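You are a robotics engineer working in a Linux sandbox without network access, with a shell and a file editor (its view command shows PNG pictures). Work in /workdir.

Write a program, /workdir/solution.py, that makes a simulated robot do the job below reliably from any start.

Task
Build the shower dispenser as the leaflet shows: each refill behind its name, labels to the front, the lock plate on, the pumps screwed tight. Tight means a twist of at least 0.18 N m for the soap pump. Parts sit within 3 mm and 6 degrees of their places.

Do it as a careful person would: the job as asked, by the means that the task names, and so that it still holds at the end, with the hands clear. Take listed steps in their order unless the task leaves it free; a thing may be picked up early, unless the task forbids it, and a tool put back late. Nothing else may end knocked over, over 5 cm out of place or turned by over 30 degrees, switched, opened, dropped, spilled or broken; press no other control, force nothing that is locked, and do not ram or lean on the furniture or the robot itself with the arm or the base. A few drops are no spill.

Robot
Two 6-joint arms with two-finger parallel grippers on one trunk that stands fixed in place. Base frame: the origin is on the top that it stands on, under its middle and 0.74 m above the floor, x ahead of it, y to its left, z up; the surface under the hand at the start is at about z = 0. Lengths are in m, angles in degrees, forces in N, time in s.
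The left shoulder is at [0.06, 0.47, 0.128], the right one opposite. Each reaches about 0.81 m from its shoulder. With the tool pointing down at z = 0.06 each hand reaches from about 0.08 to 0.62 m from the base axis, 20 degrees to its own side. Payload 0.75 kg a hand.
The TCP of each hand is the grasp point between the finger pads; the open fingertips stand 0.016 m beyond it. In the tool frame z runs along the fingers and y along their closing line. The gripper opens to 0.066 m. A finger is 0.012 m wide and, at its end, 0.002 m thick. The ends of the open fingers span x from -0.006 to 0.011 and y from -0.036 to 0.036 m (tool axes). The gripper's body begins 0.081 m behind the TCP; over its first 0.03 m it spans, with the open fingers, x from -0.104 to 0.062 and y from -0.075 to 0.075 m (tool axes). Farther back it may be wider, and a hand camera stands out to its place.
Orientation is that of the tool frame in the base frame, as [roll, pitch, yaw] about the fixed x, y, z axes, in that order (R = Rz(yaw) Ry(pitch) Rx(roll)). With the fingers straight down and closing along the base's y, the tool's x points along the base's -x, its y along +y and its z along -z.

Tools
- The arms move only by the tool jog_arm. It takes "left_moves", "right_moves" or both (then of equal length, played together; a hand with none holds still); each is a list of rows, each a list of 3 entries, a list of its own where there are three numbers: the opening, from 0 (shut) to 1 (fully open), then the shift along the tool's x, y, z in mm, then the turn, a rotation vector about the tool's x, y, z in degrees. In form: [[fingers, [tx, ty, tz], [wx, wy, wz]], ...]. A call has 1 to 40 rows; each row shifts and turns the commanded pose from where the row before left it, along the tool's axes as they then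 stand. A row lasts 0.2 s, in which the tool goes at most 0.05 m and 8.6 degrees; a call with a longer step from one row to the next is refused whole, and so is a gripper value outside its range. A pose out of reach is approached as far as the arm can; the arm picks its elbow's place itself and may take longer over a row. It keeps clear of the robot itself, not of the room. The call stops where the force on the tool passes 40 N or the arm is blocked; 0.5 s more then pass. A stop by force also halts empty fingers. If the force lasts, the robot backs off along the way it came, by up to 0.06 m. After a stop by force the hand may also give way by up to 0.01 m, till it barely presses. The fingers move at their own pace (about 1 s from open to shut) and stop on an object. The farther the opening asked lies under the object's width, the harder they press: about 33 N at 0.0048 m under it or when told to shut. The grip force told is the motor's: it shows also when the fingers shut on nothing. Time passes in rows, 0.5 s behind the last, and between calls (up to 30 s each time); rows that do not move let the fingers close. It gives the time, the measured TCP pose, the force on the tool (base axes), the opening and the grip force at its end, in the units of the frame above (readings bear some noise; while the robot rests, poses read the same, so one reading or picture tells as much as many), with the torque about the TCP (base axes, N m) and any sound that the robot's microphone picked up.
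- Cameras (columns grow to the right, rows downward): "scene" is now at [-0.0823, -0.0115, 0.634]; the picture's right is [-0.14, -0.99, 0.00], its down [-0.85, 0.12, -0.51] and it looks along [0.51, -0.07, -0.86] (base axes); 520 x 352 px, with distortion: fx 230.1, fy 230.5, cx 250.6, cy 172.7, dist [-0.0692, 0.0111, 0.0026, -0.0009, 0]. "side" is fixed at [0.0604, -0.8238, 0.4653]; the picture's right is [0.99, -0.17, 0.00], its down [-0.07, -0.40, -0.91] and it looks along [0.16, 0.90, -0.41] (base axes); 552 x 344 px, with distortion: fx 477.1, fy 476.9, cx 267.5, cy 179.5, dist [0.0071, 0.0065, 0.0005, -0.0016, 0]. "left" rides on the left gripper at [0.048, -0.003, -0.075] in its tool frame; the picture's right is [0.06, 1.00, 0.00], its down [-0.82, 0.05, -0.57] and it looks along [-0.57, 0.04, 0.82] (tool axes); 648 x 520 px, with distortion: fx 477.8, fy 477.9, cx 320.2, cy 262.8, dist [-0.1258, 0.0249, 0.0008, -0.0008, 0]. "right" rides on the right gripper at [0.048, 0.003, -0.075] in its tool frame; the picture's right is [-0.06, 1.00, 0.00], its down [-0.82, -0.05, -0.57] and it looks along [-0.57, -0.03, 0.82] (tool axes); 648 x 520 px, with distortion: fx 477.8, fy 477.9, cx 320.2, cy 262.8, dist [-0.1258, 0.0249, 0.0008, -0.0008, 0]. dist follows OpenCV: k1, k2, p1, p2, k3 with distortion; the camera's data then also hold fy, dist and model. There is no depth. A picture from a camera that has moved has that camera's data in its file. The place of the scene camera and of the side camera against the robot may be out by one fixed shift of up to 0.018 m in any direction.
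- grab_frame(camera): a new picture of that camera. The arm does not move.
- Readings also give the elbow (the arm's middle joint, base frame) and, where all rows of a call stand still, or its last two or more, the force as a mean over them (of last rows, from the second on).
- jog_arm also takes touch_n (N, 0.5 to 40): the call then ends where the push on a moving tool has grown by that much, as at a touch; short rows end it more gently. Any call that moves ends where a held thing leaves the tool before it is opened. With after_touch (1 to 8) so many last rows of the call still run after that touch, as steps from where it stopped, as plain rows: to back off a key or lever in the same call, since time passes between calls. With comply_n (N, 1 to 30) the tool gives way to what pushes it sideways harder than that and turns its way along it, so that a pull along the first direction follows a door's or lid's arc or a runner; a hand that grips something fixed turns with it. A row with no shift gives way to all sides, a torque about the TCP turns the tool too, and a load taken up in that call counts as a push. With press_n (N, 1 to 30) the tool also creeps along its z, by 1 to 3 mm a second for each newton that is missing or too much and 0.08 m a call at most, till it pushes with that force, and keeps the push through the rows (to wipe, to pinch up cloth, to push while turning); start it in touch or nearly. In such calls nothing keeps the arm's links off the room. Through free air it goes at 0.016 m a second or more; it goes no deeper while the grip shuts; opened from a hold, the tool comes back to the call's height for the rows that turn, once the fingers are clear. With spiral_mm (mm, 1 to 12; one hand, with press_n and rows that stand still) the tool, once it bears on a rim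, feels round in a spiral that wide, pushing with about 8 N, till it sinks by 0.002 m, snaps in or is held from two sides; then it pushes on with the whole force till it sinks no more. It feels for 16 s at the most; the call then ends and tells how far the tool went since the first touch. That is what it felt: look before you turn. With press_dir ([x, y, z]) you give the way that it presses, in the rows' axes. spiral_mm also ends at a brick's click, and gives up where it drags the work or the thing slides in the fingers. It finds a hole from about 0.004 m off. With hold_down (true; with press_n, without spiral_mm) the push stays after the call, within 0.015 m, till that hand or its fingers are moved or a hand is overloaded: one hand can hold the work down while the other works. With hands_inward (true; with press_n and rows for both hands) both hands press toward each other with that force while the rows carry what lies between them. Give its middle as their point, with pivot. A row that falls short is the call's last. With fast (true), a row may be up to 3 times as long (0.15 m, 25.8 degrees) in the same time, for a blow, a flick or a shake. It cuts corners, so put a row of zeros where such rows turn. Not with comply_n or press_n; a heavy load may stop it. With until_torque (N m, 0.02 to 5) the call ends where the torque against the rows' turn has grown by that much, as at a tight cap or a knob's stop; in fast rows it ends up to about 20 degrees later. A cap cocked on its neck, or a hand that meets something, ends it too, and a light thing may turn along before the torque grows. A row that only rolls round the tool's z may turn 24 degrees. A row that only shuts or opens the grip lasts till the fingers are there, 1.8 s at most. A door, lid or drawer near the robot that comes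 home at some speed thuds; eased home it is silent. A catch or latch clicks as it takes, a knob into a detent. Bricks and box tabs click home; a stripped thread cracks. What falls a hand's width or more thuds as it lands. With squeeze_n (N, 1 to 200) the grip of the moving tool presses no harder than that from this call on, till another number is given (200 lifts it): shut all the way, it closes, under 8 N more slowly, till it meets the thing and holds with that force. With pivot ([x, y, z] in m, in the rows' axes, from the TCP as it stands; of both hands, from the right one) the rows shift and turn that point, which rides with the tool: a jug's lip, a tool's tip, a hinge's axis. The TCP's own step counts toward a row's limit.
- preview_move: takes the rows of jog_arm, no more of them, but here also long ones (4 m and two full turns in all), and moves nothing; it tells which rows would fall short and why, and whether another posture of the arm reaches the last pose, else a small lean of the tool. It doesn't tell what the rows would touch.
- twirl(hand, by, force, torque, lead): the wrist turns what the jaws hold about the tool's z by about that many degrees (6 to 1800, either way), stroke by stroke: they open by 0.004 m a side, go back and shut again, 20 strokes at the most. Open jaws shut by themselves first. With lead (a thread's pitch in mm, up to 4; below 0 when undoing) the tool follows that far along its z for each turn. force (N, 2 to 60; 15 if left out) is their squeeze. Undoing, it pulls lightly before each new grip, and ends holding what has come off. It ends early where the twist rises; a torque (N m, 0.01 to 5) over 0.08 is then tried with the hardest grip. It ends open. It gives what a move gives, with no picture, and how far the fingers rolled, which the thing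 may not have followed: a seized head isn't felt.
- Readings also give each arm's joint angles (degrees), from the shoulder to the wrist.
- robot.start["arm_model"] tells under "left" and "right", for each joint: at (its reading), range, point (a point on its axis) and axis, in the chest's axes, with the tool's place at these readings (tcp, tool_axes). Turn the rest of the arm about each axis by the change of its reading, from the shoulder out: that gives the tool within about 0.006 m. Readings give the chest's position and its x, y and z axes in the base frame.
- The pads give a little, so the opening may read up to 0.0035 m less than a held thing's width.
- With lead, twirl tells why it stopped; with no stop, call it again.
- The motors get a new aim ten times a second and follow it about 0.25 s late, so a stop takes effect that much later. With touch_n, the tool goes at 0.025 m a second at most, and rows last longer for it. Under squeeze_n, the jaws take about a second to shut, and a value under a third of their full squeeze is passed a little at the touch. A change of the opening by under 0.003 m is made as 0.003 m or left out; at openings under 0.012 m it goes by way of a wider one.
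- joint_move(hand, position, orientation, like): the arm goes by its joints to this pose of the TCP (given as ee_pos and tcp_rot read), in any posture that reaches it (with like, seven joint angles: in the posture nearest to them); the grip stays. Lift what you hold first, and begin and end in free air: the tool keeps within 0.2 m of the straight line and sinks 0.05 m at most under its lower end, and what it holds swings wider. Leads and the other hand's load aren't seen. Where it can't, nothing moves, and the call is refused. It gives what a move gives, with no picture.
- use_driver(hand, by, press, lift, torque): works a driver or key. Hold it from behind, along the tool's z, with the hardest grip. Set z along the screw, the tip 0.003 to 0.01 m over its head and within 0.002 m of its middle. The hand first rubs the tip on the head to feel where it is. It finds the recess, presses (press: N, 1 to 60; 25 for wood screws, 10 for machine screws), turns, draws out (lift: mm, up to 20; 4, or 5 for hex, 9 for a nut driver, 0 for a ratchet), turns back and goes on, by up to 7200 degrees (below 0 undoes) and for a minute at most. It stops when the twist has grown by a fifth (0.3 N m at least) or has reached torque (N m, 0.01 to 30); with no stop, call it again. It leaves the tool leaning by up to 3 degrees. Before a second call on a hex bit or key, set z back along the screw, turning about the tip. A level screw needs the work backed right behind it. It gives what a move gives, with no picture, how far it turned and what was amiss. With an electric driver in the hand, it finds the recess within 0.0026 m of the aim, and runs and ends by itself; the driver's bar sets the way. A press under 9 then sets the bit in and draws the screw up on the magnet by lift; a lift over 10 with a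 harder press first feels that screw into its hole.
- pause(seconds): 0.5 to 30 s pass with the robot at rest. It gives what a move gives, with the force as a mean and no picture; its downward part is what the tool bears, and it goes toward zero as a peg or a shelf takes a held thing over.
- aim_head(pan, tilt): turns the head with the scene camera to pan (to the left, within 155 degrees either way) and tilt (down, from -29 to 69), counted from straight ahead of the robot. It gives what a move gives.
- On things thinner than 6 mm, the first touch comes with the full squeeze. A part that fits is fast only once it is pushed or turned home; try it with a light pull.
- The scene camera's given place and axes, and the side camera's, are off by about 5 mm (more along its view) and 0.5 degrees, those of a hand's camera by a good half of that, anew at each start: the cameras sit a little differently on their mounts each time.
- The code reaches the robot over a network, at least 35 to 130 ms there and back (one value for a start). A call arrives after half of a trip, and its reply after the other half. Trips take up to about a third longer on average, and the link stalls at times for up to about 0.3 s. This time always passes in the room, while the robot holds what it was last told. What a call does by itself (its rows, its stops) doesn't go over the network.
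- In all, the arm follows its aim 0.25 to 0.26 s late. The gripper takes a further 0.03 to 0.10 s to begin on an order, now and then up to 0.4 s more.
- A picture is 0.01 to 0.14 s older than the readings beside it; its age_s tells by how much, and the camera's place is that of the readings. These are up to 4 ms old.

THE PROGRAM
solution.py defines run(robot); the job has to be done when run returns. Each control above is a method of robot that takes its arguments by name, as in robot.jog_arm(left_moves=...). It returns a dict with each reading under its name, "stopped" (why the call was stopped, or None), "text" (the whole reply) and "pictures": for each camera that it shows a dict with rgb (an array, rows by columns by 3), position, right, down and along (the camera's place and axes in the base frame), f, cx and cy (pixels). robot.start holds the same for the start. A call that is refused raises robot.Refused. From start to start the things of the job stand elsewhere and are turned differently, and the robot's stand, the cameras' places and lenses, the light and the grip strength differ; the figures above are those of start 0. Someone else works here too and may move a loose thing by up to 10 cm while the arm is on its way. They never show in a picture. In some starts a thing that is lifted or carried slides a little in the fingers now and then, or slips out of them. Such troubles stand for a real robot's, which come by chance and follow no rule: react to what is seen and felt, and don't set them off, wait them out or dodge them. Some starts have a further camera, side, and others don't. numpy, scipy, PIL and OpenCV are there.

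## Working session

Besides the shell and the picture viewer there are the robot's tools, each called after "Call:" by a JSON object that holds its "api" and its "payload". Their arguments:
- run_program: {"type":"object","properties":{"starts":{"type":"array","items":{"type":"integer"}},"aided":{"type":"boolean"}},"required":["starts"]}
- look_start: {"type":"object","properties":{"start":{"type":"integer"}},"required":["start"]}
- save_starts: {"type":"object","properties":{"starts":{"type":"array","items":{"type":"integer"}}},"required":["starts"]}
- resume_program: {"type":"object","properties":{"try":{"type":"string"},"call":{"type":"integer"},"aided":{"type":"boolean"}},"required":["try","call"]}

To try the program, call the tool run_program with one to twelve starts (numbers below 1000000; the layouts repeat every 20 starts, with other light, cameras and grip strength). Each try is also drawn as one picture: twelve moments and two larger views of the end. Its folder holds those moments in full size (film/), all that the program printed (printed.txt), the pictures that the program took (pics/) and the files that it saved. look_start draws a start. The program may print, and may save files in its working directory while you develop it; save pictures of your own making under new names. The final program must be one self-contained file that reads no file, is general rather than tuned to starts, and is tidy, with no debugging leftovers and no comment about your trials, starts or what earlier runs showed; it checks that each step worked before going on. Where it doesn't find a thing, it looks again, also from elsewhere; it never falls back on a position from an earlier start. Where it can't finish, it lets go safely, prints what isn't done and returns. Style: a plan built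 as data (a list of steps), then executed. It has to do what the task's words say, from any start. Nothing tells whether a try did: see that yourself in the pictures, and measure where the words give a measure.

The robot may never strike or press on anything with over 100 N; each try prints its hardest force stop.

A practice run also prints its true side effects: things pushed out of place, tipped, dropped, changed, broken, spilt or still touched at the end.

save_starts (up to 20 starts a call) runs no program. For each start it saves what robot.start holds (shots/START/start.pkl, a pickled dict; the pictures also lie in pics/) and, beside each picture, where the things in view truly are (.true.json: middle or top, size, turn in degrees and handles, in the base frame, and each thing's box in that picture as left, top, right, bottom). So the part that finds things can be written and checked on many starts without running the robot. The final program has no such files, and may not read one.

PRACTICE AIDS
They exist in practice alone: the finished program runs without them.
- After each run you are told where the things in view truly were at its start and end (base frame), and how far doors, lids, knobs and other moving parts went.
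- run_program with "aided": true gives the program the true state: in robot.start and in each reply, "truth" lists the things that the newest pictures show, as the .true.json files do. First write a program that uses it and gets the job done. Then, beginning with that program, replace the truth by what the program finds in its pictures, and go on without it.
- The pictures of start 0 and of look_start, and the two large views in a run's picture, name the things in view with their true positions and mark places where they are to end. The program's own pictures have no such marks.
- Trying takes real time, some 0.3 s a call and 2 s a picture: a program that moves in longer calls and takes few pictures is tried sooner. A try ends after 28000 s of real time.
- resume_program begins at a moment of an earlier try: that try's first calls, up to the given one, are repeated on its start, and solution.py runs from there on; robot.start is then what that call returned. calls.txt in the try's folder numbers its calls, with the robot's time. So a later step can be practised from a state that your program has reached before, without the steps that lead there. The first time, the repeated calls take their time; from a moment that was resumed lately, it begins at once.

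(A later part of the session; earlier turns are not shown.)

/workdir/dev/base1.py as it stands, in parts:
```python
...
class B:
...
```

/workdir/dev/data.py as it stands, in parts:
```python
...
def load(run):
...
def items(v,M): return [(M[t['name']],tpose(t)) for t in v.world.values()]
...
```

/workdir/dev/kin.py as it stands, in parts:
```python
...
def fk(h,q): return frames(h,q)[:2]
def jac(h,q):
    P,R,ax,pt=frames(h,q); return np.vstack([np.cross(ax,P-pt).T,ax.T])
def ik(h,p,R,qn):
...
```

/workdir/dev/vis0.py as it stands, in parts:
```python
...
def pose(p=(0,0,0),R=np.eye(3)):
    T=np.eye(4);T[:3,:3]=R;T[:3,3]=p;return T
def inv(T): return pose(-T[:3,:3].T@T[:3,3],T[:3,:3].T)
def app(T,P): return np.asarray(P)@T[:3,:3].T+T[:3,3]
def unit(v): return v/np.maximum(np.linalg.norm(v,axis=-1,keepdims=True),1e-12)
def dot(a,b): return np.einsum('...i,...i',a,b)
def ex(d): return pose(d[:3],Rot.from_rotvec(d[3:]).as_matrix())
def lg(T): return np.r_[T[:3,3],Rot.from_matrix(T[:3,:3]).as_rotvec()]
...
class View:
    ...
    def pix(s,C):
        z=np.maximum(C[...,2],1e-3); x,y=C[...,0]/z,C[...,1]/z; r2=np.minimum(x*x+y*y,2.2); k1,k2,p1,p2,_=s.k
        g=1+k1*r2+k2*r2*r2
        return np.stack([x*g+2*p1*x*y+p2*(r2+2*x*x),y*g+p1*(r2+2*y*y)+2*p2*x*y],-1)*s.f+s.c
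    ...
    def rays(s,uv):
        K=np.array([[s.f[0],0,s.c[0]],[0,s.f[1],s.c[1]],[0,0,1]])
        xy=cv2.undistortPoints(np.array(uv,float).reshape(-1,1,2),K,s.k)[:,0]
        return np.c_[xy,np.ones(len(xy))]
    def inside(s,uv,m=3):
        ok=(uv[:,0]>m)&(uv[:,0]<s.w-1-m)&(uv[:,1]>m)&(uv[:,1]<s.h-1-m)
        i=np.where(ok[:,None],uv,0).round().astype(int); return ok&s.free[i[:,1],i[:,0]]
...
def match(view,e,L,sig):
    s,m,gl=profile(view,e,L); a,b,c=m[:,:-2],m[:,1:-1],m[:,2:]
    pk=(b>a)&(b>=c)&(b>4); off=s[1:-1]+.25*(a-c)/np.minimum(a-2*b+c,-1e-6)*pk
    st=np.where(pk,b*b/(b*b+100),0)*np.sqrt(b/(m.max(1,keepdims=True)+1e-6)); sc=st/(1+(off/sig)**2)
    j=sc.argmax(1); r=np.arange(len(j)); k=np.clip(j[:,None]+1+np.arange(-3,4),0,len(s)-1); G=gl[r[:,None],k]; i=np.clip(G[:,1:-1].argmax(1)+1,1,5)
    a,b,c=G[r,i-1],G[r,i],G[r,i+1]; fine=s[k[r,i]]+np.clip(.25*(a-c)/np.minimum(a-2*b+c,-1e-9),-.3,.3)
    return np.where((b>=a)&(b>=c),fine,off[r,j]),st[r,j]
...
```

```bash
cd /workdir; cat dev/ba.py dev/err.py dev/e3.py dev/mont.py; python -c "
import pickle
D,OB,V=pickle.load(open('dev/ba.pkl','rb')) if False else (None,None,None)
"; cd dev; python -c "
import pickle
from data import *
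D,OB,V=pickle.load(open('ba.pkl','rb'))
print({k:round(v,2) for k,v in D.items()})
"
```

```text
from data import *
import sys
np.set_printoptions(precision=2,suppress=True,linewidth=200)
D=dict(D0); D.update(hH=40,niz=118.5,nrz=118.5,pitch=80,pkz=38.5,post=128,pr=7,pz=114,pr2=4,pz2=138,nw=35,nz=21,nh=13,bw=23.7,bh=99,br=3,nr=10.4,nt=119,ni=7.1,lw=17,lz=64,lh=25.5,plh=12.6,pls=4.65,cr=15.3,c0=75,c1=92,h0=105,h1=114.6,s0=108.6,s1=114.8,stx=22,stz=73.5,sbz=6)
runs=['005_start2','005_start9','005_start15']
V=[];OB={}
M=make(D)
for r in runs:
    vs=[v for v in load(r) if v.op>0.06 and not (r=='005_start2' and v.idx<29) and v.tool[2,3]>0.0]
    vs=[v for v in vs if abs(v.tool[1,3])<0.45]
    last=vs[-1].world
    for k,t in last.items(): OB[r,k]=[t['name'],tpose(t),tpose(t)]
    for v in vs:
        its=[(M[n],T) for (rr,k),(n,T,_) in OB.items() if rr==r]; s=shift_search(v,its)
        if s is None: continue
        sh,c=s; a,b=v.rays([c,c+sh]); v.T=v.T@pose(R=Rot.align_vectors([a],[b])[0].as_matrix())
        g,t=fit_cam(v,its)
        if g>80 and g>0.3*t: V.append(v)
print(len(V),'views')
keys=[k for k in D if k not in('pitch','plT','nt','rx','rw','ry','rh','tr')]; ok=list(OB); nv,no,nd=len(V),len(ok),len(keys)
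for it,(L,sig) in enumerate([(14,6),(12,5),(10,4),(8,3),(6,2),(5,1.5),(4,1.2),(4,1),(3,1),(3,.8),(3,.8),(3,.8)]):
    M=make(D); MD={}
    for k in keys:
        d=dict(D); d[k]+=0.01; m=make(d)
        for n in M:
            if np.abs(m[n].p-M[n].p).max()+np.abs(m[n].r-M[n].r).max()>0: MD.setdefault(n,[]).append((keys.index(k),m[n]))
    N=6*nv+6*no+nd; H=np.zeros((N,N)); g=np.zeros(N); res={}
    for vi,v in enumerate(V):
        names=[k for k in ok if k[0]==v.run]; its=[(M[OB[k][0]],OB[k][1]) for k in names]
        W=np.diag(1/np.r_[[.015]*3,[.08]*3]**2); H[6*vi:6*vi+6,6*vi:6*vi+6]+=W; g[6*vi:6*vi+6]-=W@lg(inv(v.T0)@v.T)
        for k,(sh,T) in enumerate(its):
            e=sample(v,sh,T,its[:k]+its[k+1:])
            if len(e['i'])<5: continue
            off,st=match(v,e,L,sig); w=e['w']*st/(1+(off/sig)**2)/sig**2
            A=inv(v.T)@T; J=[cam_jac(v,e)]; cols=list(range(6*vi,6*vi+6)); oi=6*nv+6*ok.index(names[k])
            for j in range(6):
                d=np.zeros(6);d[j]=1e-5; J.append(dot(v.pix(app(A@ex(d),e['P']))-e['uv'],e['n'])[:,None]/1e-5); cols.append(oi+j)
            eye=inv(A)[:3,3]; n=OB[names[k]][0]
            for j,m in MD[n]:
                J.append(dot(v.pix(app(A,m.edges(eye)[0][e['i']]))-e['uv'],e['n'])[:,None]/.01); cols.append(6*nv+6*no+j)
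            J=np.hstack(J); H[np.ix_(cols,cols)]+=J.T@(J*w[:,None]); g[cols]+=J.T@(w*off)
            for tg,o,s in zip(sh.tags[e['i']],off,st): res.setdefault((n,tg),[]).append((o,s))
    for i,k in enumerate(ok):
        n,T,T0=OB[k]; s=np.array([.0005,.0005,.00003,1e-4,1e-4,.005])
        if n=='soap pump': s=np.array([.003,.003,.0005,.04,.04,.02])
        sl=slice(6*nv+6*i,6*nv+6*i+6); H[sl,sl]+=np.diag(1/s**2); g[sl]-=lg(inv(T0)@T)/s**2
    H[-nd:,-nd:]+=np.eye(nd)/1.5**2
    d=np.linalg.solve(H,g)
    for i,v in enumerate(V): v.T=v.T@ex(d[6*i:6*i+6])
    for i,k in enumerate(ok): OB[k][1]=OB[k][1]@ex(d[6*nv+6*i:6*nv+6*i+6])
    for i,k in enumerate(keys): D[k]+=d[-nd+i]
    print(it,np.abs(d[-nd:]).max())
print({k:round(float(x),2) for k,x in D.items()})
for k,r in res.items():
    r=np.array(r); gd=r[:,1]>.3; print(k,len(r),'strong %.2f'%gd.mean(),'inl %.2f'%(gd&(abs(r[:,0])<1)).mean(),'med %.2f'%np.median(abs(r[gd,0])),'bias %.2f'%np.median(r[gd,0]))
for k in ok: d=lg(inv(OB[k][2])@OB[k][1]); print(k,d[:3]*1000,np.degrees(d[3:]))
pickle.dump((D,OB,[dict(run=v.run,idx=v.idx,hand=v.hand,q=v.q,tool=v.tool,T=v.T,T0=v.T0,H=H[6*i:6*i+6,6*i:6*i+6],F=v.last[v.hand+'_ft_force']) for i,v in enumerate(V)]),open('ba.pkl','wb'))
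M=make(D); ims=[]
for v in [V[i] for i in (3,12,25,44,50,58,130,160)]:
    ims.append(draw(v,[(M[n],T) for (rr,k),(n,T,_) in OB.items() if rr==v.run],1.5)[::-1,::-1])
cv2.imwrite('/workdir/tmp/a.png',np.vstack([np.hstack(ims[i:i+2]) for i in (0,2)]))
cv2.imwrite('/workdir/tmp/b.png',np.vstack([np.hstack(ims[i:i+2]) for i in (4,6)]))
from data import *
from scipy.optimize import least_squares
np.set_printoptions(precision=2,suppress=True,linewidth=200)
D,OB,V=pickle.load(open('ba.pkl','rb'))
def feats(h,q):
    P,R,ax,pt=frames(h,q); S,E,W=pt[0],pt[2],pt[3]
    ms=[((S+E)/2,0.8,1),((E+W)/2,0.6,2),(W+R[:,2]*0.1,0.8,5)]
    tau=np.zeros(6)
    for c,m,last in ms:
        for j in range(last+1): tau[j]+=ax[j]@np.cross(c-pt[j],[0,0,-9.81*m])
    return tau
for run in sorted({v['run'] for v in V}):
  for h in ('left','right'):
    vs=[v for v in V if v['run']==run and v['hand']==h]
    cov=[np.linalg.inv(v['H']) for v in vs]
    vs=[v for v,c in zip(vs,cov) if np.sqrt(np.trace(c[:3,:3]))<0.0012]
    mount=pose(np.mean([(inv(v['tool'])@v['T0'])[:3,3] for v in vs],0),Rot.from_matrix([(inv(v['tool'])@v['T0'])[:3,:3] for v in vs]).mean().as_matrix())
    def res(x,use,prior=True):
        r=[]
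        for v in vs:
            q=v['q']; dq=x[:6]+use[0]*x[12:18]*feats(h,q)
            Tq=pose(*fk(h,q+dq))@inv(pose(*fk(h,q)))@v['tool']
            Tq=ex(use[1]*x[18:24])@Tq
            d=lg(inv(Tq@ex(x[6:12]))@v['T']@inv(mount)); r.append(d/np.r_[[.001]*3,[.004]*3])
        r=np.array(r)
        return np.r_[r.ravel(),x/np.r_[[.05]*6,[.003]*3,[.005]*3,[.02]*6,[.005]*3,[.01]*3]] if prior else r*np.r_[[1]*3,[.004*57.3]*3]
    print(run,h,len(vs),'raw',np.sqrt((res(np.zeros(24),(0,0),False)**2).mean(0)))
    for use in ((0,0),(1,0),(1,1)):
        s=least_squares(res,np.zeros(24),args=(use,),loss='soft_l1'); x=s.x
        print('  ',use,'rms',np.sqrt((res(x,use,False)**2).mean(0)),'off',np.degrees(x[:6]),'mount',x[6:9]*1000,np.degrees(x[9:12]),'k',np.degrees(x[12:18]),x[18:21]*1000,np.degrees(x[21:]))
    if run.endswith('9'):
        r=res(x,use,False)
        for v,a in zip(vs,r): print('      ',v['idx'],np.degrees(v['q']).round(),a)
def run(robot):
    b=B(robot); rng=np.random.default_rng(1)
    try:
        T=truths(robot.start)
        for h in ('left','right'): b.go(h,PARK[h],rz(-SG[h]*rad(-30))@DOWN)
        b.pic('scene')
        for h in ('left','right'):
            names=['dispenser holder']*5+['lock plate']*2+(['pump stand']*3 if h=='right' else ['shampoo refill','conditioner refill','body wash refill'])
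            poses=[]
            while len(poses)<34:
                n=names[len(poses)%len(names)]; c=np.array(T[n]['centre'])
                if n=='dispenser holder':
                    a=rad(T[n]['yaw']); c=c+np.array([np.cos(a),np.sin(a),0])*rng.uniform(-.09,.09); c[2]=0.04
                d=rng.uniform(0.17,0.32); az=rng.uniform(-np.pi,np.pi); tilt=rng.choice([0,0,rng.uniform(0,0.6)])
                R=Rot.from_rotvec(tilt*np.array([np.cos(az),np.sin(az),0])).as_matrix()@rz(rng.uniform(-np.pi,np.pi))@DOWN
                p=c-R@(np.array([0.048,0,-0.075])+d*np.array([-0.45,0,0.89]))
                q=ik(h,p,R,None)
                if p[2]<0.2 or not okq(q) or p[0]>T['leaflet']['centre'][0]-0.17 or p[0]<0.13: continue
                if np.hypot(*(p-R[:,2]*TOOL-shoulder(h))[:2])<0.2: continue
                poses.append(q)
            poses.sort(key=lambda q:q[5])
            for q in poses:
                q0=b.q(h)
                if min(fk(h,q0+(q-q0)*t)[0][2] for t in np.linspace(0,1,12))<0.19: continue
                b.goq(h,q); b.pic(h)
            b.go(h,PARK[h]+[0.2,0,0],rz(-SG[h]*rad(20))@DOWN)
            b.go(h,PARK[h]+[0.22,-0.1*SG[h],-0.1],rz(SG[h]*rad(0))@ry(rad(20))@DOWN)
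            for v in (1,0.8,0.6,0.4,0.2,0.0):
                b.grip(h,v); b.grip(h,v); b.pic(h)
            b.grip(h,1)
            b.go(h,PARK[h],rz(-SG[h]*rad(-30))@DOWN)
    finally:
        b.save()
import sys, cv2, numpy as np, os
def mont(files,out,cols=3,scale=1.0,flip=True):
    ims=[]
    for f in files:
        im=cv2.imread(f)
        if flip and ('left' in f or 'right' in f): im=im[::-1,::-1].copy()
        im=cv2.resize(im,(int(648*scale),int(520*scale)),interpolation=cv2.INTER_CUBIC if scale>1 else cv2.INTER_AREA)
        cv2.putText(im,os.path.basename(f)[:-4],(5,20),0,0.6,(0,255,255),2); ims.append(im)
    while len(ims)%cols: ims.append(np.zeros_like(ims[0]))
    cv2.imwrite(out,np.vstack([np.hstack(ims[i:i+cols]) for i in range(0,len(ims),cols)]))
if __name__=='__main__':
    mont(sys.argv[4:],sys.argv[1],int(sys.argv[2]),float(sys.argv[3]))
{'hB': np.float64(2.94), 'sb0': np.float64(7.4), 'b0': np.float64(-0.74), 'plhz': np.float64(5.93), 'nrz': np.float64(118.91), 'hL': np.float64(144.72), 'hW': np.float64(41.96), 'hH': np.float64(39.74), 'pitch': 80, 'pk': np.float64(24.67), 'pkz': np.float64(38.2), 'post': np.float64(127.94), 'pr': np.float64(6.94), 'pz': np.float64(113.39), 'pr2': np.float64(4.0), 'pz2': np.float64(136.9), 'nw': np.float64(34.96), 'nz': np.float64(20.75), 'nh': np.float64(12.82), 'bw': np.float64(23.89), 'bh': np.float64(99.56), 'brz': np.float64(6.73), 'br': np.float64(4.02), 'nr': np.float64(10.37), 'nt': 119, 'ni': np.float64(7.29), 'niz': np.float64(118.03), 'lw': np.float64(16.56), 'lz': np.float64(63.59), 'lh': np.float64(25.1), 'plL': np.float64(139.82), 'plW': np.float64(20.71), 'plT': 6, 'plh': np.float64(13.0), 'pls': np.float64(5.0), 'cr': np.float64(15.42), 'c0': np.float64(75.29), 'c1': np.float64(92.66), 'hr': np.float64(10.34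), 'h0': np.float64(105.25), 'h1': np.float64(114.88), 'sw': np.float64(4.28), 'sl': np.float64(28.72), 's0': np.float64(108.87), 's1': np.float64(115.17), 'tr': 3, 'stx': np.float64(21.75), 'sty': np.float64(84.77), 'stz': np.float64(73.97), 'sbx': np.float64(44.96), 'sby': np.float64(90.14), 'sbz': np.float64(7.04), 'sbr': np.float64(8.0), 'rx': 45, 'rw': 5, 'ry': 34, 'rh': 16}
```

View /workdir/start0/pics/000_scene.png

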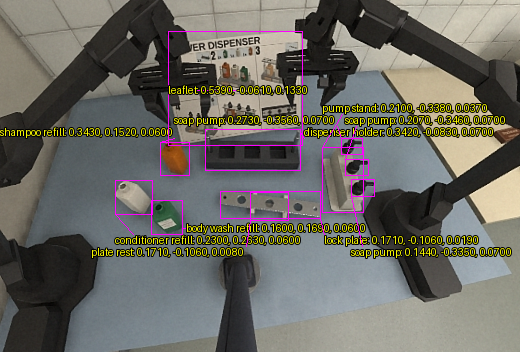

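View /workdir/start0/pics/000_side.png

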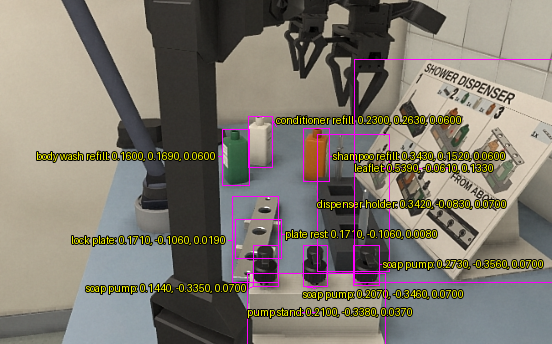

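```bash
cd /workdir; cat > dev/f1.py <<'E'
from data import *
ims=[]
for run,h in (('005_start9','left'),('005_start15','right')):
    vs=[v for v in load(run) if v.hand==h][-6:]
    for v in (vs[0],vs[2],vs[5]):
        print(v.op, v.last[h+'_joint angles'], v.last[h+'_ee_pos'], v.last[h+'_tcp_rot'], v.T0[:3,3], lg(v.mount))
        ims.append((255*(v.rgb[...,::-1]/255.)**.55).astype(np.uint8))
cv2.imwrite('/workdir/tmp/a.png',np.vstack([np.hstack(ims[:3]),np.hstack(ims[3:])]))
E
cd dev; python f1.py; cat ../shots/0/pics/000_left.json | head -50
```

```text
0.066 [-6.8, 13.9, 0.0, 78.4, -1.9, 107.2, -7.0] [0.4195, 0.5194, 0.205] [-179.6, -19.5, -180.0] [0.4002 0.5171 0.2921] [ 0.04726756 -0.00282816 -0.0756437  -0.49025774 -0.4622337   1.45918967]
0.04 [-6.8, 13.9, 0.0, 78.4, -2.1, 107.0, -7.0] [0.4202, 0.5201, 0.2043] [-179.8, -19.4, -179.9] [0.4005 0.5176 0.2918] [ 0.04764967 -0.00273084 -0.0759779  -0.49138493 -0.46223784  1.45995884]
0.0 [-6.9, 14.0, 0.0, 78.5, -2.1, 107.2, -7.0] [0.4195, 0.5202, 0.2042] [-179.7, -19.7, -179.9] [0.4004 0.5178 0.2916] [ 0.04744813 -0.00276375 -0.07583117 -0.49167987 -0.461875    1.46010656]
0.066 [-6.8, 13.6, 0.0, 78.7, -2.1, 106.8, -7.3] [0.4194, -0.5199, 0.2047] [179.7, -19.2, -179.7] [ 0.3997 -0.5174  0.2904] [ 0.04677547  0.00299294 -0.07444413 -0.47008173 -0.49615416  1.57359657]
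0.04 [-6.8, 13.7, 0.0, 78.7, -2.1, 106.8, -7.7] [0.4195, -0.52, 0.2043] [179.5, -19.2, -179.4] [ 0.3999 -0.518   0.2902] [ 0.04673863  0.00285678 -0.0746613  -0.46869081 -0.49701506  1.57179858]
0.0 [-6.8, 13.7, 0.0, 78.7, -2.2, 106.9, -7.7] [0.4191, -0.5202, 0.2043] [179.6, -19.5, -179.4] [ 0.3997 -0.5179  0.2903] [ 0.04697093  0.00302377 -0.07458042 -0.47046397 -0.4975988   1.57227255]
{"position": [0.235, 0.06, 0.3505], "right": [-0.0552, 0.9983, 0.0219], "down": [0.8221, 0.033, 0.5683], "along": [0.5666, 0.0494, -0.8225], "f": 477.8, "cx": 320.2, "cy": 262.8, "fy": 477.9, "dist": [-0.1258, 0.0249, 0.0008, -0.0008, 0], "model": "radial", "age_s": 0.037}
```

View /workdir/tmp/a.png

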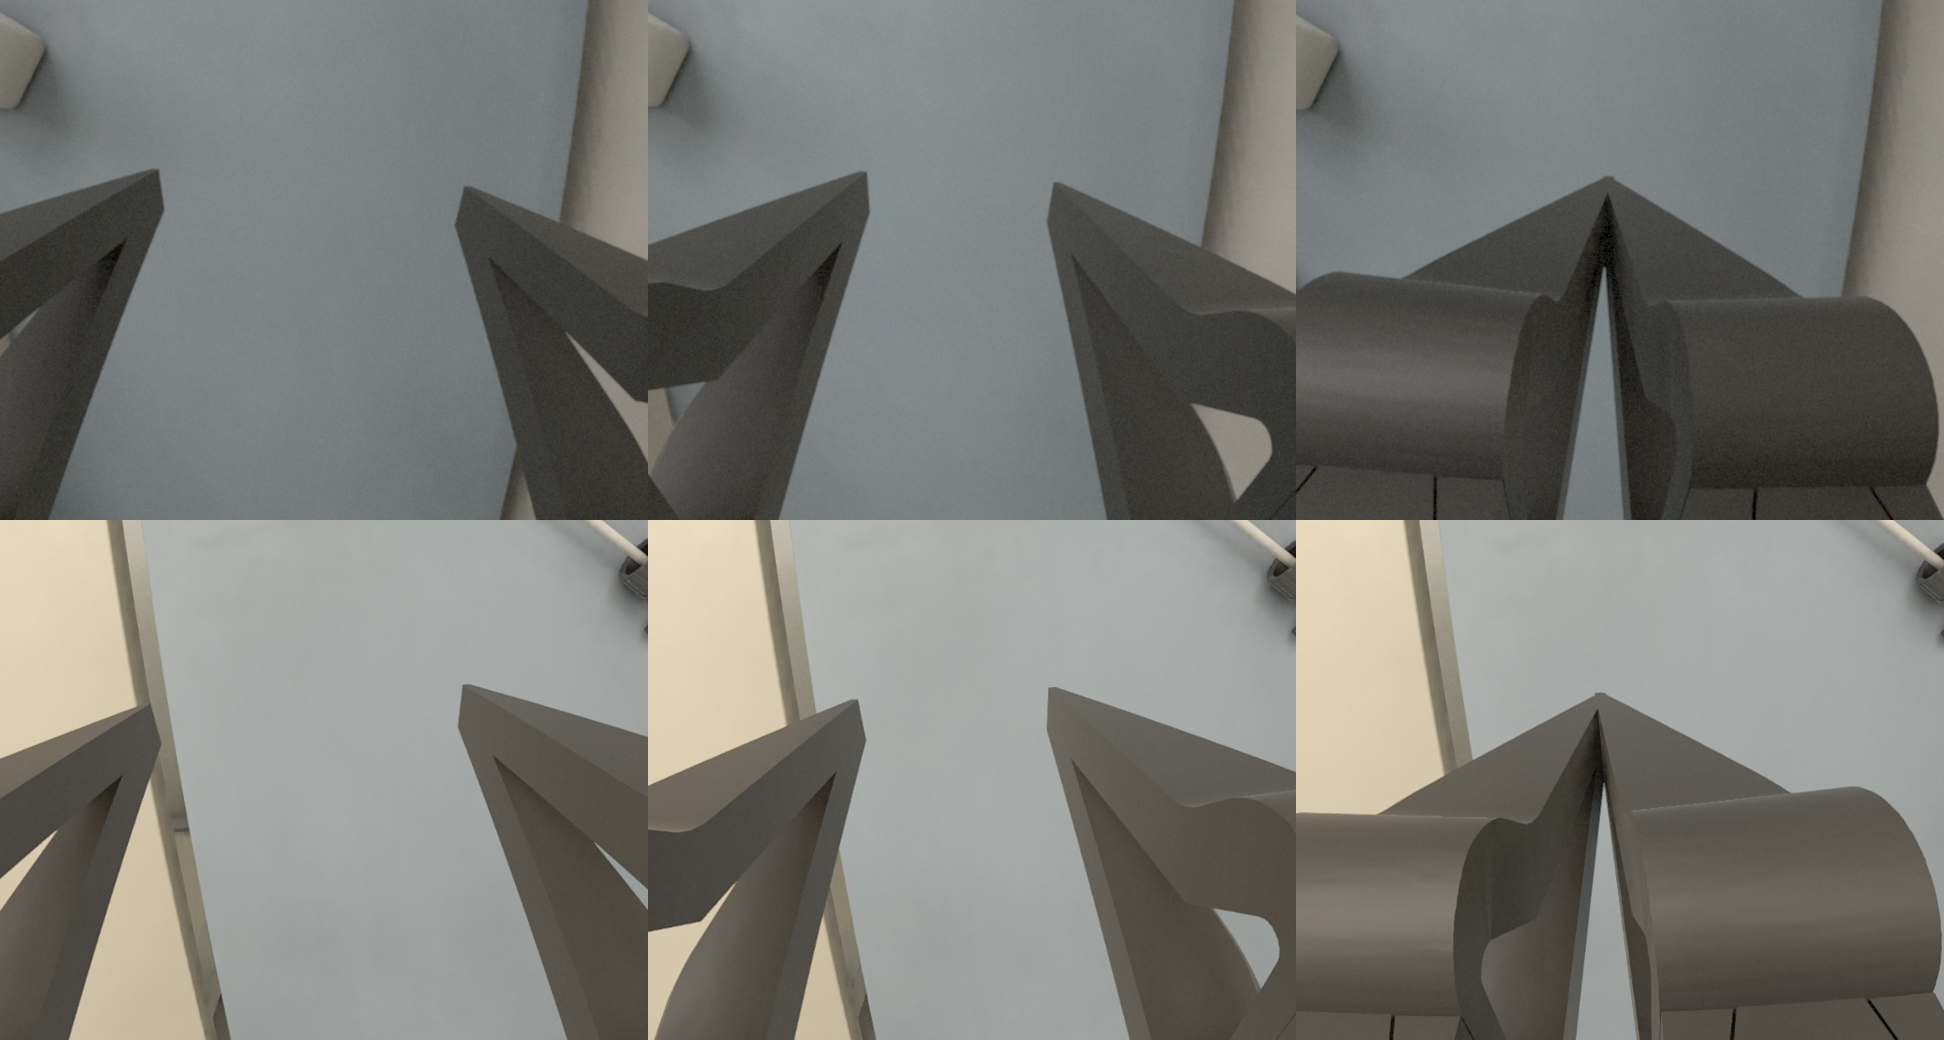

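```bash
cd /workdir; cat > dev/f2.py <<'E'
from data import *
from scipy.optimize import least_squares
np.set_printoptions(precision=2,suppress=True,linewidth=200)
D,OB,V=pickle.load(open('ba.pkl','rb'))
MO={}
for run in sorted({v['run'] for v in V}):
  for h in ('left','right'):
    vs=[v for v in V if v['run']==run and v['hand']==h]
    cov=[np.linalg.inv(v['H']) for v in vs]
    vs=[v for v,c in zip(vs,cov) if np.sqrt(np.trace(c[:3,:3]))<0.0012]
    mount=pose(np.mean([(inv(v['tool'])@v['T0'])[:3,3] for v in vs],0),Rot.from_matrix([(inv(v['tool'])@v['T0'])[:3,:3] for v in vs]).mean().as_matrix())
    def res(x,prior=True):
        r=[]
        for v in vs:
            tool=v['T0']@inv(mount); q=ik(h,tool[:3,3],tool[:3,:3],None)
            Tq=ex(x[12:18])@pose(*fk(h,q+x[:6]))
            d=lg(inv(Tq@ex(x[6:12]))@v['T']@inv(mount)); r.append(d/np.r_[[.0005]*3,[.002]*3])
        r=np.array(r)
        return np.r_[r.ravel(),x/np.r_[[.05]*6,[.003]*3,[.005]*3,[.005]*3,[.01]*3]] if prior else r*np.r_[[.5]*3,[.002*57.3]*3]
    s=least_squares(res,np.zeros(18),loss='soft_l1'); x=s.x; sd=np.sqrt(np.diag(np.linalg.inv(s.jac.T@s.jac)))
    print(run,h,len(vs),'rms',np.sqrt((res(x,False)**2).mean(0)),'off',np.degrees(x[:6]),'mount',x[6:9]*1000,np.degrees(x[9:12]),'sd',sd[6:9]*1000,'base',x[12:15]*1000,np.degrees(x[15:]))
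    MO[run,h]=(mount,x[6:12],sd[6:12])
FV=[]
for run in sorted({v['run'] for v in V}):
    vs=load(run)
    for h in ('left','right'):
        for v in [v for v in vs if v.hand==h][-6:-1]: v.free[:]=True; FV.append(v)
pickle.dump((MO,FV),open('f2.pkl','wb'))
v=[v for v in FV if v.run=='005_start9' and v.hand=='left']
m,e,_=MO['005_start9','left']; C=ex(e)@m
def tri(a,b,sg):
    r=[v[0].rays([a])[0],v[2].rays([b])[0]]; A=[];B=[]
    for ray,op in zip(r,(v[0].op,v[2].op)):
        d=unit(C[:3,:3]@ray); N=np.eye(3)-np.outer(d,d); A.append(N); B.append(N@(C[:3,3]-sg*op/2*Y))
    return np.linalg.lstsq(np.vstack(A),np.hstack(B),rcond=None)[0]*1000
print(tri((157,170),(218,172),-1),tri((163,210),(221,212),-1),tri((466,186),(407,183),1),tri((456,226),(399,222),1))
E
cd dev; python f2.py
```

```text
005_start15 left 34 rms [0.33 0.34 0.49 0.06 0.09 0.06] off [ 0.44  0.51  0.29 -3.26  2.06 -1.33] mount [ 0.38  0.11 -0.33] [0.17 0.17 0.01] sd [0.12 0.11 0.55] base [ 4.88 -1.57 -1.94] [ 0.19 -0.56 -0.6 ]
005_start15 right 34 rms [0.3  0.2  0.21 0.06 0.08 0.02] off [ 0.14 -0.03  0.11 -0.3  -0.22  2.43] mount [1.9  3.17 0.08] [-0.04  0.12  0.02] sd [0.11 0.11 0.61] base [-0.14  0.15  0.88] [-0.1  -0.03 -0.01]
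005_start2 left 21 rms [0.24 0.21 0.38 0.06 0.06 0.04] off [-0.59  0.13 -0.38  1.19  0.95 -0.05] mount [ 5.44  0.03 -7.44] [-0.17  0.11  0.  ] sd [0.17 0.17 0.71] base [ 0.94  1.5  -0.92] [ 0.04 -0.01 -0.06]
005_start2 right 32 rms [0.28 0.33 0.24 0.07 0.07 0.03] off [ 0.17  0.3  -0.12 -0.84  0.01 -1.68] mount [-1.52  1.47 -1.59] [-0.04 -0.4  -0.01] sd [0.11 0.11 1.27] base [ 0.13  0.51 -2.86] [-0.19 -0.34  0.03]
005_start9 left 31 rms [0.28 0.28 0.37 0.07 0.09 0.03] off [ 0.27  0.06 -0.44 -1.43  1.62  0.28] mount [ 4.05  1.96 -2.06] [ 0.23 -0.09 -0.  ] sd [0.11 0.12 0.73] base [ 1.16 -0.52 -1.53] [ 0.19  0.23 -0.15]
005_start9 right 33 rms [0.22 0.25 0.59 0.07 0.07 0.04] off [ 0.23  0.32 -0.52  0.06 -0.04  0.51] mount [2.68 0.92 1.14] [-0.1  -0.11  0.  ] sd [0.11 0.11 0.58] base [-1.16 -0.37 -1.26] [-0.12 -0.09 -0.12]
[ 8.83  0.17 14.38] [-0.87  0.27 14.52] [ 8.59  0.29 15.19] [-0.49 -0.27 13.76]
```

```bash
cd /workdir; cat > dev/f3.py <<'E'
from data import *
from scipy.optimize import least_squares
np.set_printoptions(precision=2,suppress=True,linewidth=200)
MO,FV=pickle.load(open('f2.pkl','rb')); keys=list(MO)
def lines(f,g):
    A=np.array([f[0],f[1],f[2]]); Bp=np.array([f[3],f[4],f[5]]); A2=np.array([f[6],f[7],f[2]])
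    O=np.array([f[8],f[9],-10]); I=np.array([f[10],f[11],-30]); B2=np.array([f[12],f[13],10])
    out=[]
    for sg in (-1,1):
        for a,b,n,o in ((A,Bp,6,-Y),(A2,O,14,X),(B2,I,14,-Y)):
            u=np.linspace(.15,.85,n)[:,None] if n==6 else np.linspace(.1,1,n)[:,None]
            P=((a+u*(b-a))/1000+[0,g,0])*[1,sg,1]; out.append(np.c_[P,np.tile(unit((b-a)*[1,sg,1]),(n,1)),np.tile(o*[1,sg,1],(n,1))])
    return np.vstack(out)
def proj(v,f,e):
    m=MO[v.run,v.hand][0]; L=lines(f,v.op/2); A=inv(ex(e)@m); uv=v.pix(app(A,L[:,:3])); t=unit(v.pix(app(A,L[:,:3]+1e-4*L[:,3:6]))-uv); n=np.c_[-t[:,1],t[:,0]]
    n*=np.sign(dot(n,v.pix(app(A,L[:,:3]+1e-4*L[:,6:]))-uv))[:,None]
    return dict(uv=uv,t=t,n=n,col=np.tile(DARK,(len(uv),1)))
f=np.array([8.7,.2,14.5,-.7,0,14.5,8.7,1.2,13,12,-6,1,-1.5,0.]); E=np.array([MO[k][1] for k in keys])
v=[v for v in FV if v.run=='005_start9' and v.hand=='left']; e9=MO['005_start9','left'][1]
def r0(f):
    r=[]
    for vv,pts in ((v[0],[(0,213),(50,520),(648,262),(538,520)]),(v[2],[(0,238),(132,520),(648,293),(466,520)])):
        e=proj(vv,f,e9)
        for p,i in zip(pts,(19,33,53,67)):
            j=i-np.argmin(np.linalg.norm(e['uv'][i-13:i+1][::-1]-p,axis=1)); r.append(e['n'][j]@(p-e['uv'][j]))
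    return np.r_[r,(f-f0)*np.r_[[3]*8,[.1]*4,3,3]]
f0=f.copy(); f=least_squares(r0,f).x; print(f)
for L,sig in ((30,15),(20,8),(10,4),(5,2),(3,1),(3,1)):
    obs=[]
    for v in FV:
        e=proj(v,f,E[keys.index((v.run,v.hand))]); off,st=match(v,e,L,sig); obs.append((e['uv']+off[:,None]*e['n'],e['n'],st*v.inside(e['uv'],6)))
    def res(x):
        r=[]
        for v,(u,n,w) in zip(FV,obs):
            i=keys.index((v.run,v.hand)); e=proj(v,x[:14],x[14:].reshape(-1,6)[i]/1000); r.append(dot(e['uv']-u,n)*w/sig)
        pr=[(x[14:].reshape(-1,6)[i]/1000-MO[k][1])/np.hypot(MO[k][2],[.001]*3+[.001]*3) for i,k in enumerate(keys)]
        return np.r_[np.ravel(r),np.ravel(pr),(x[:14]-f0)*.1]
    s=least_squares(res,np.r_[f,E.ravel()*1000],loss='cauchy'); f=s.x[:14]; E=s.x[14:].reshape(-1,6)/1000; print(f,np.median(abs(s.fun))*sig)
for k,e in zip(keys,E): print(k,e[:3]*1000,np.degrees(e[3:]),'| arm',MO[k][1][:3]*1000,np.degrees(MO[k][1][3:]))
ims=[]
for v in (FV[0],FV[7],FV[14],FV[16],FV[22],FV[29]):
    im=(255*(v.rgb[...,::-1]/255.)**.55).astype(np.uint8).copy()
    for u in proj(v,f,E[keys.index((v.run,v.hand))])['uv']: cv2.circle(im,tuple(u.round().astype(int)),2,(0,0,255),-1)
    ims.append(im)
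cv2.imwrite('/workdir/tmp/a.png',np.vstack([np.hstack(ims[:3]),np.hstack(ims[3:])]))
E
cd dev; python f3.py
```

```text
[  8.7    0.2   14.6   -0.7   -0.    14.5    8.97   1.3   11.57  18.76 -19.27   5.31  -1.41   0.21]
[  8.86  -0.04  16.05  -0.55  -0.13  15.87   8.2    2.1   14.02  11.85 -18.2    4.52  -3.66   0.47] 0.26339167938282776
[  8.96  -0.06  15.92  -0.45  -0.12  15.95   8.28   2.    13.56  13.13 -18.21   4.54  -3.56   0.43] 0.1975342070662526
[  9.03  -0.07  15.85  -0.38  -0.13  15.79   8.38   1.8   13.52  13.23 -18.12   4.52  -3.57   0.43] 0.15662722700684006
[  8.09  -0.06  15.89  -1.01  -0.14  15.76   8.39   1.74  13.52  13.23 -18.11   4.52  -3.56   0.43] 0.14042527912364083
[  3.52  -0.1   15.86  -1.67  -0.16  15.74   8.42   1.78  13.54  13.27 -18.18   4.55  -3.55   0.43] 0.11085699525260131
[  7.44  -0.05  15.87  -0.92  -0.15  15.68   8.39   1.75  13.52  13.21 -18.14   4.53  -3.54   0.43] 0.10395350022844463
('005_start15', 'left') [ 0.42  0.07 -0.15] [0.06 0.16 0.05] | arm [ 0.38  0.11 -0.33] [0.17 0.17 0.01]
('005_start15', 'right') [ 2.    3.17 -1.5 ] [0.01 0.12 0.29] | arm [1.9  3.17 0.08] [-0.04  0.12  0.02]
('005_start2', 'left') [ 5.44  0.17 -7.01] [-0.22  0.1  -0.37] | arm [ 5.44  0.03 -7.44] [-0.17  0.11  0.  ]
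('005_start2', 'right') [-1.45  1.29 -0.67] [ 0.08 -0.4  -0.15] | arm [-1.52  1.47 -1.59] [-0.04 -0.4  -0.01]
('005_start9', 'left') [ 4.    1.87 -2.04] [ 0.11 -0.09 -0.  ] | arm [ 4.05  1.96 -2.06] [ 0.23 -0.09 -0.  ]
('005_start9', 'right') [2.61 0.82 0.49] [-0.02 -0.1   0.26] | arm [2.68 0.92 1.14] [-0.1  -0.11  0.  ]
```

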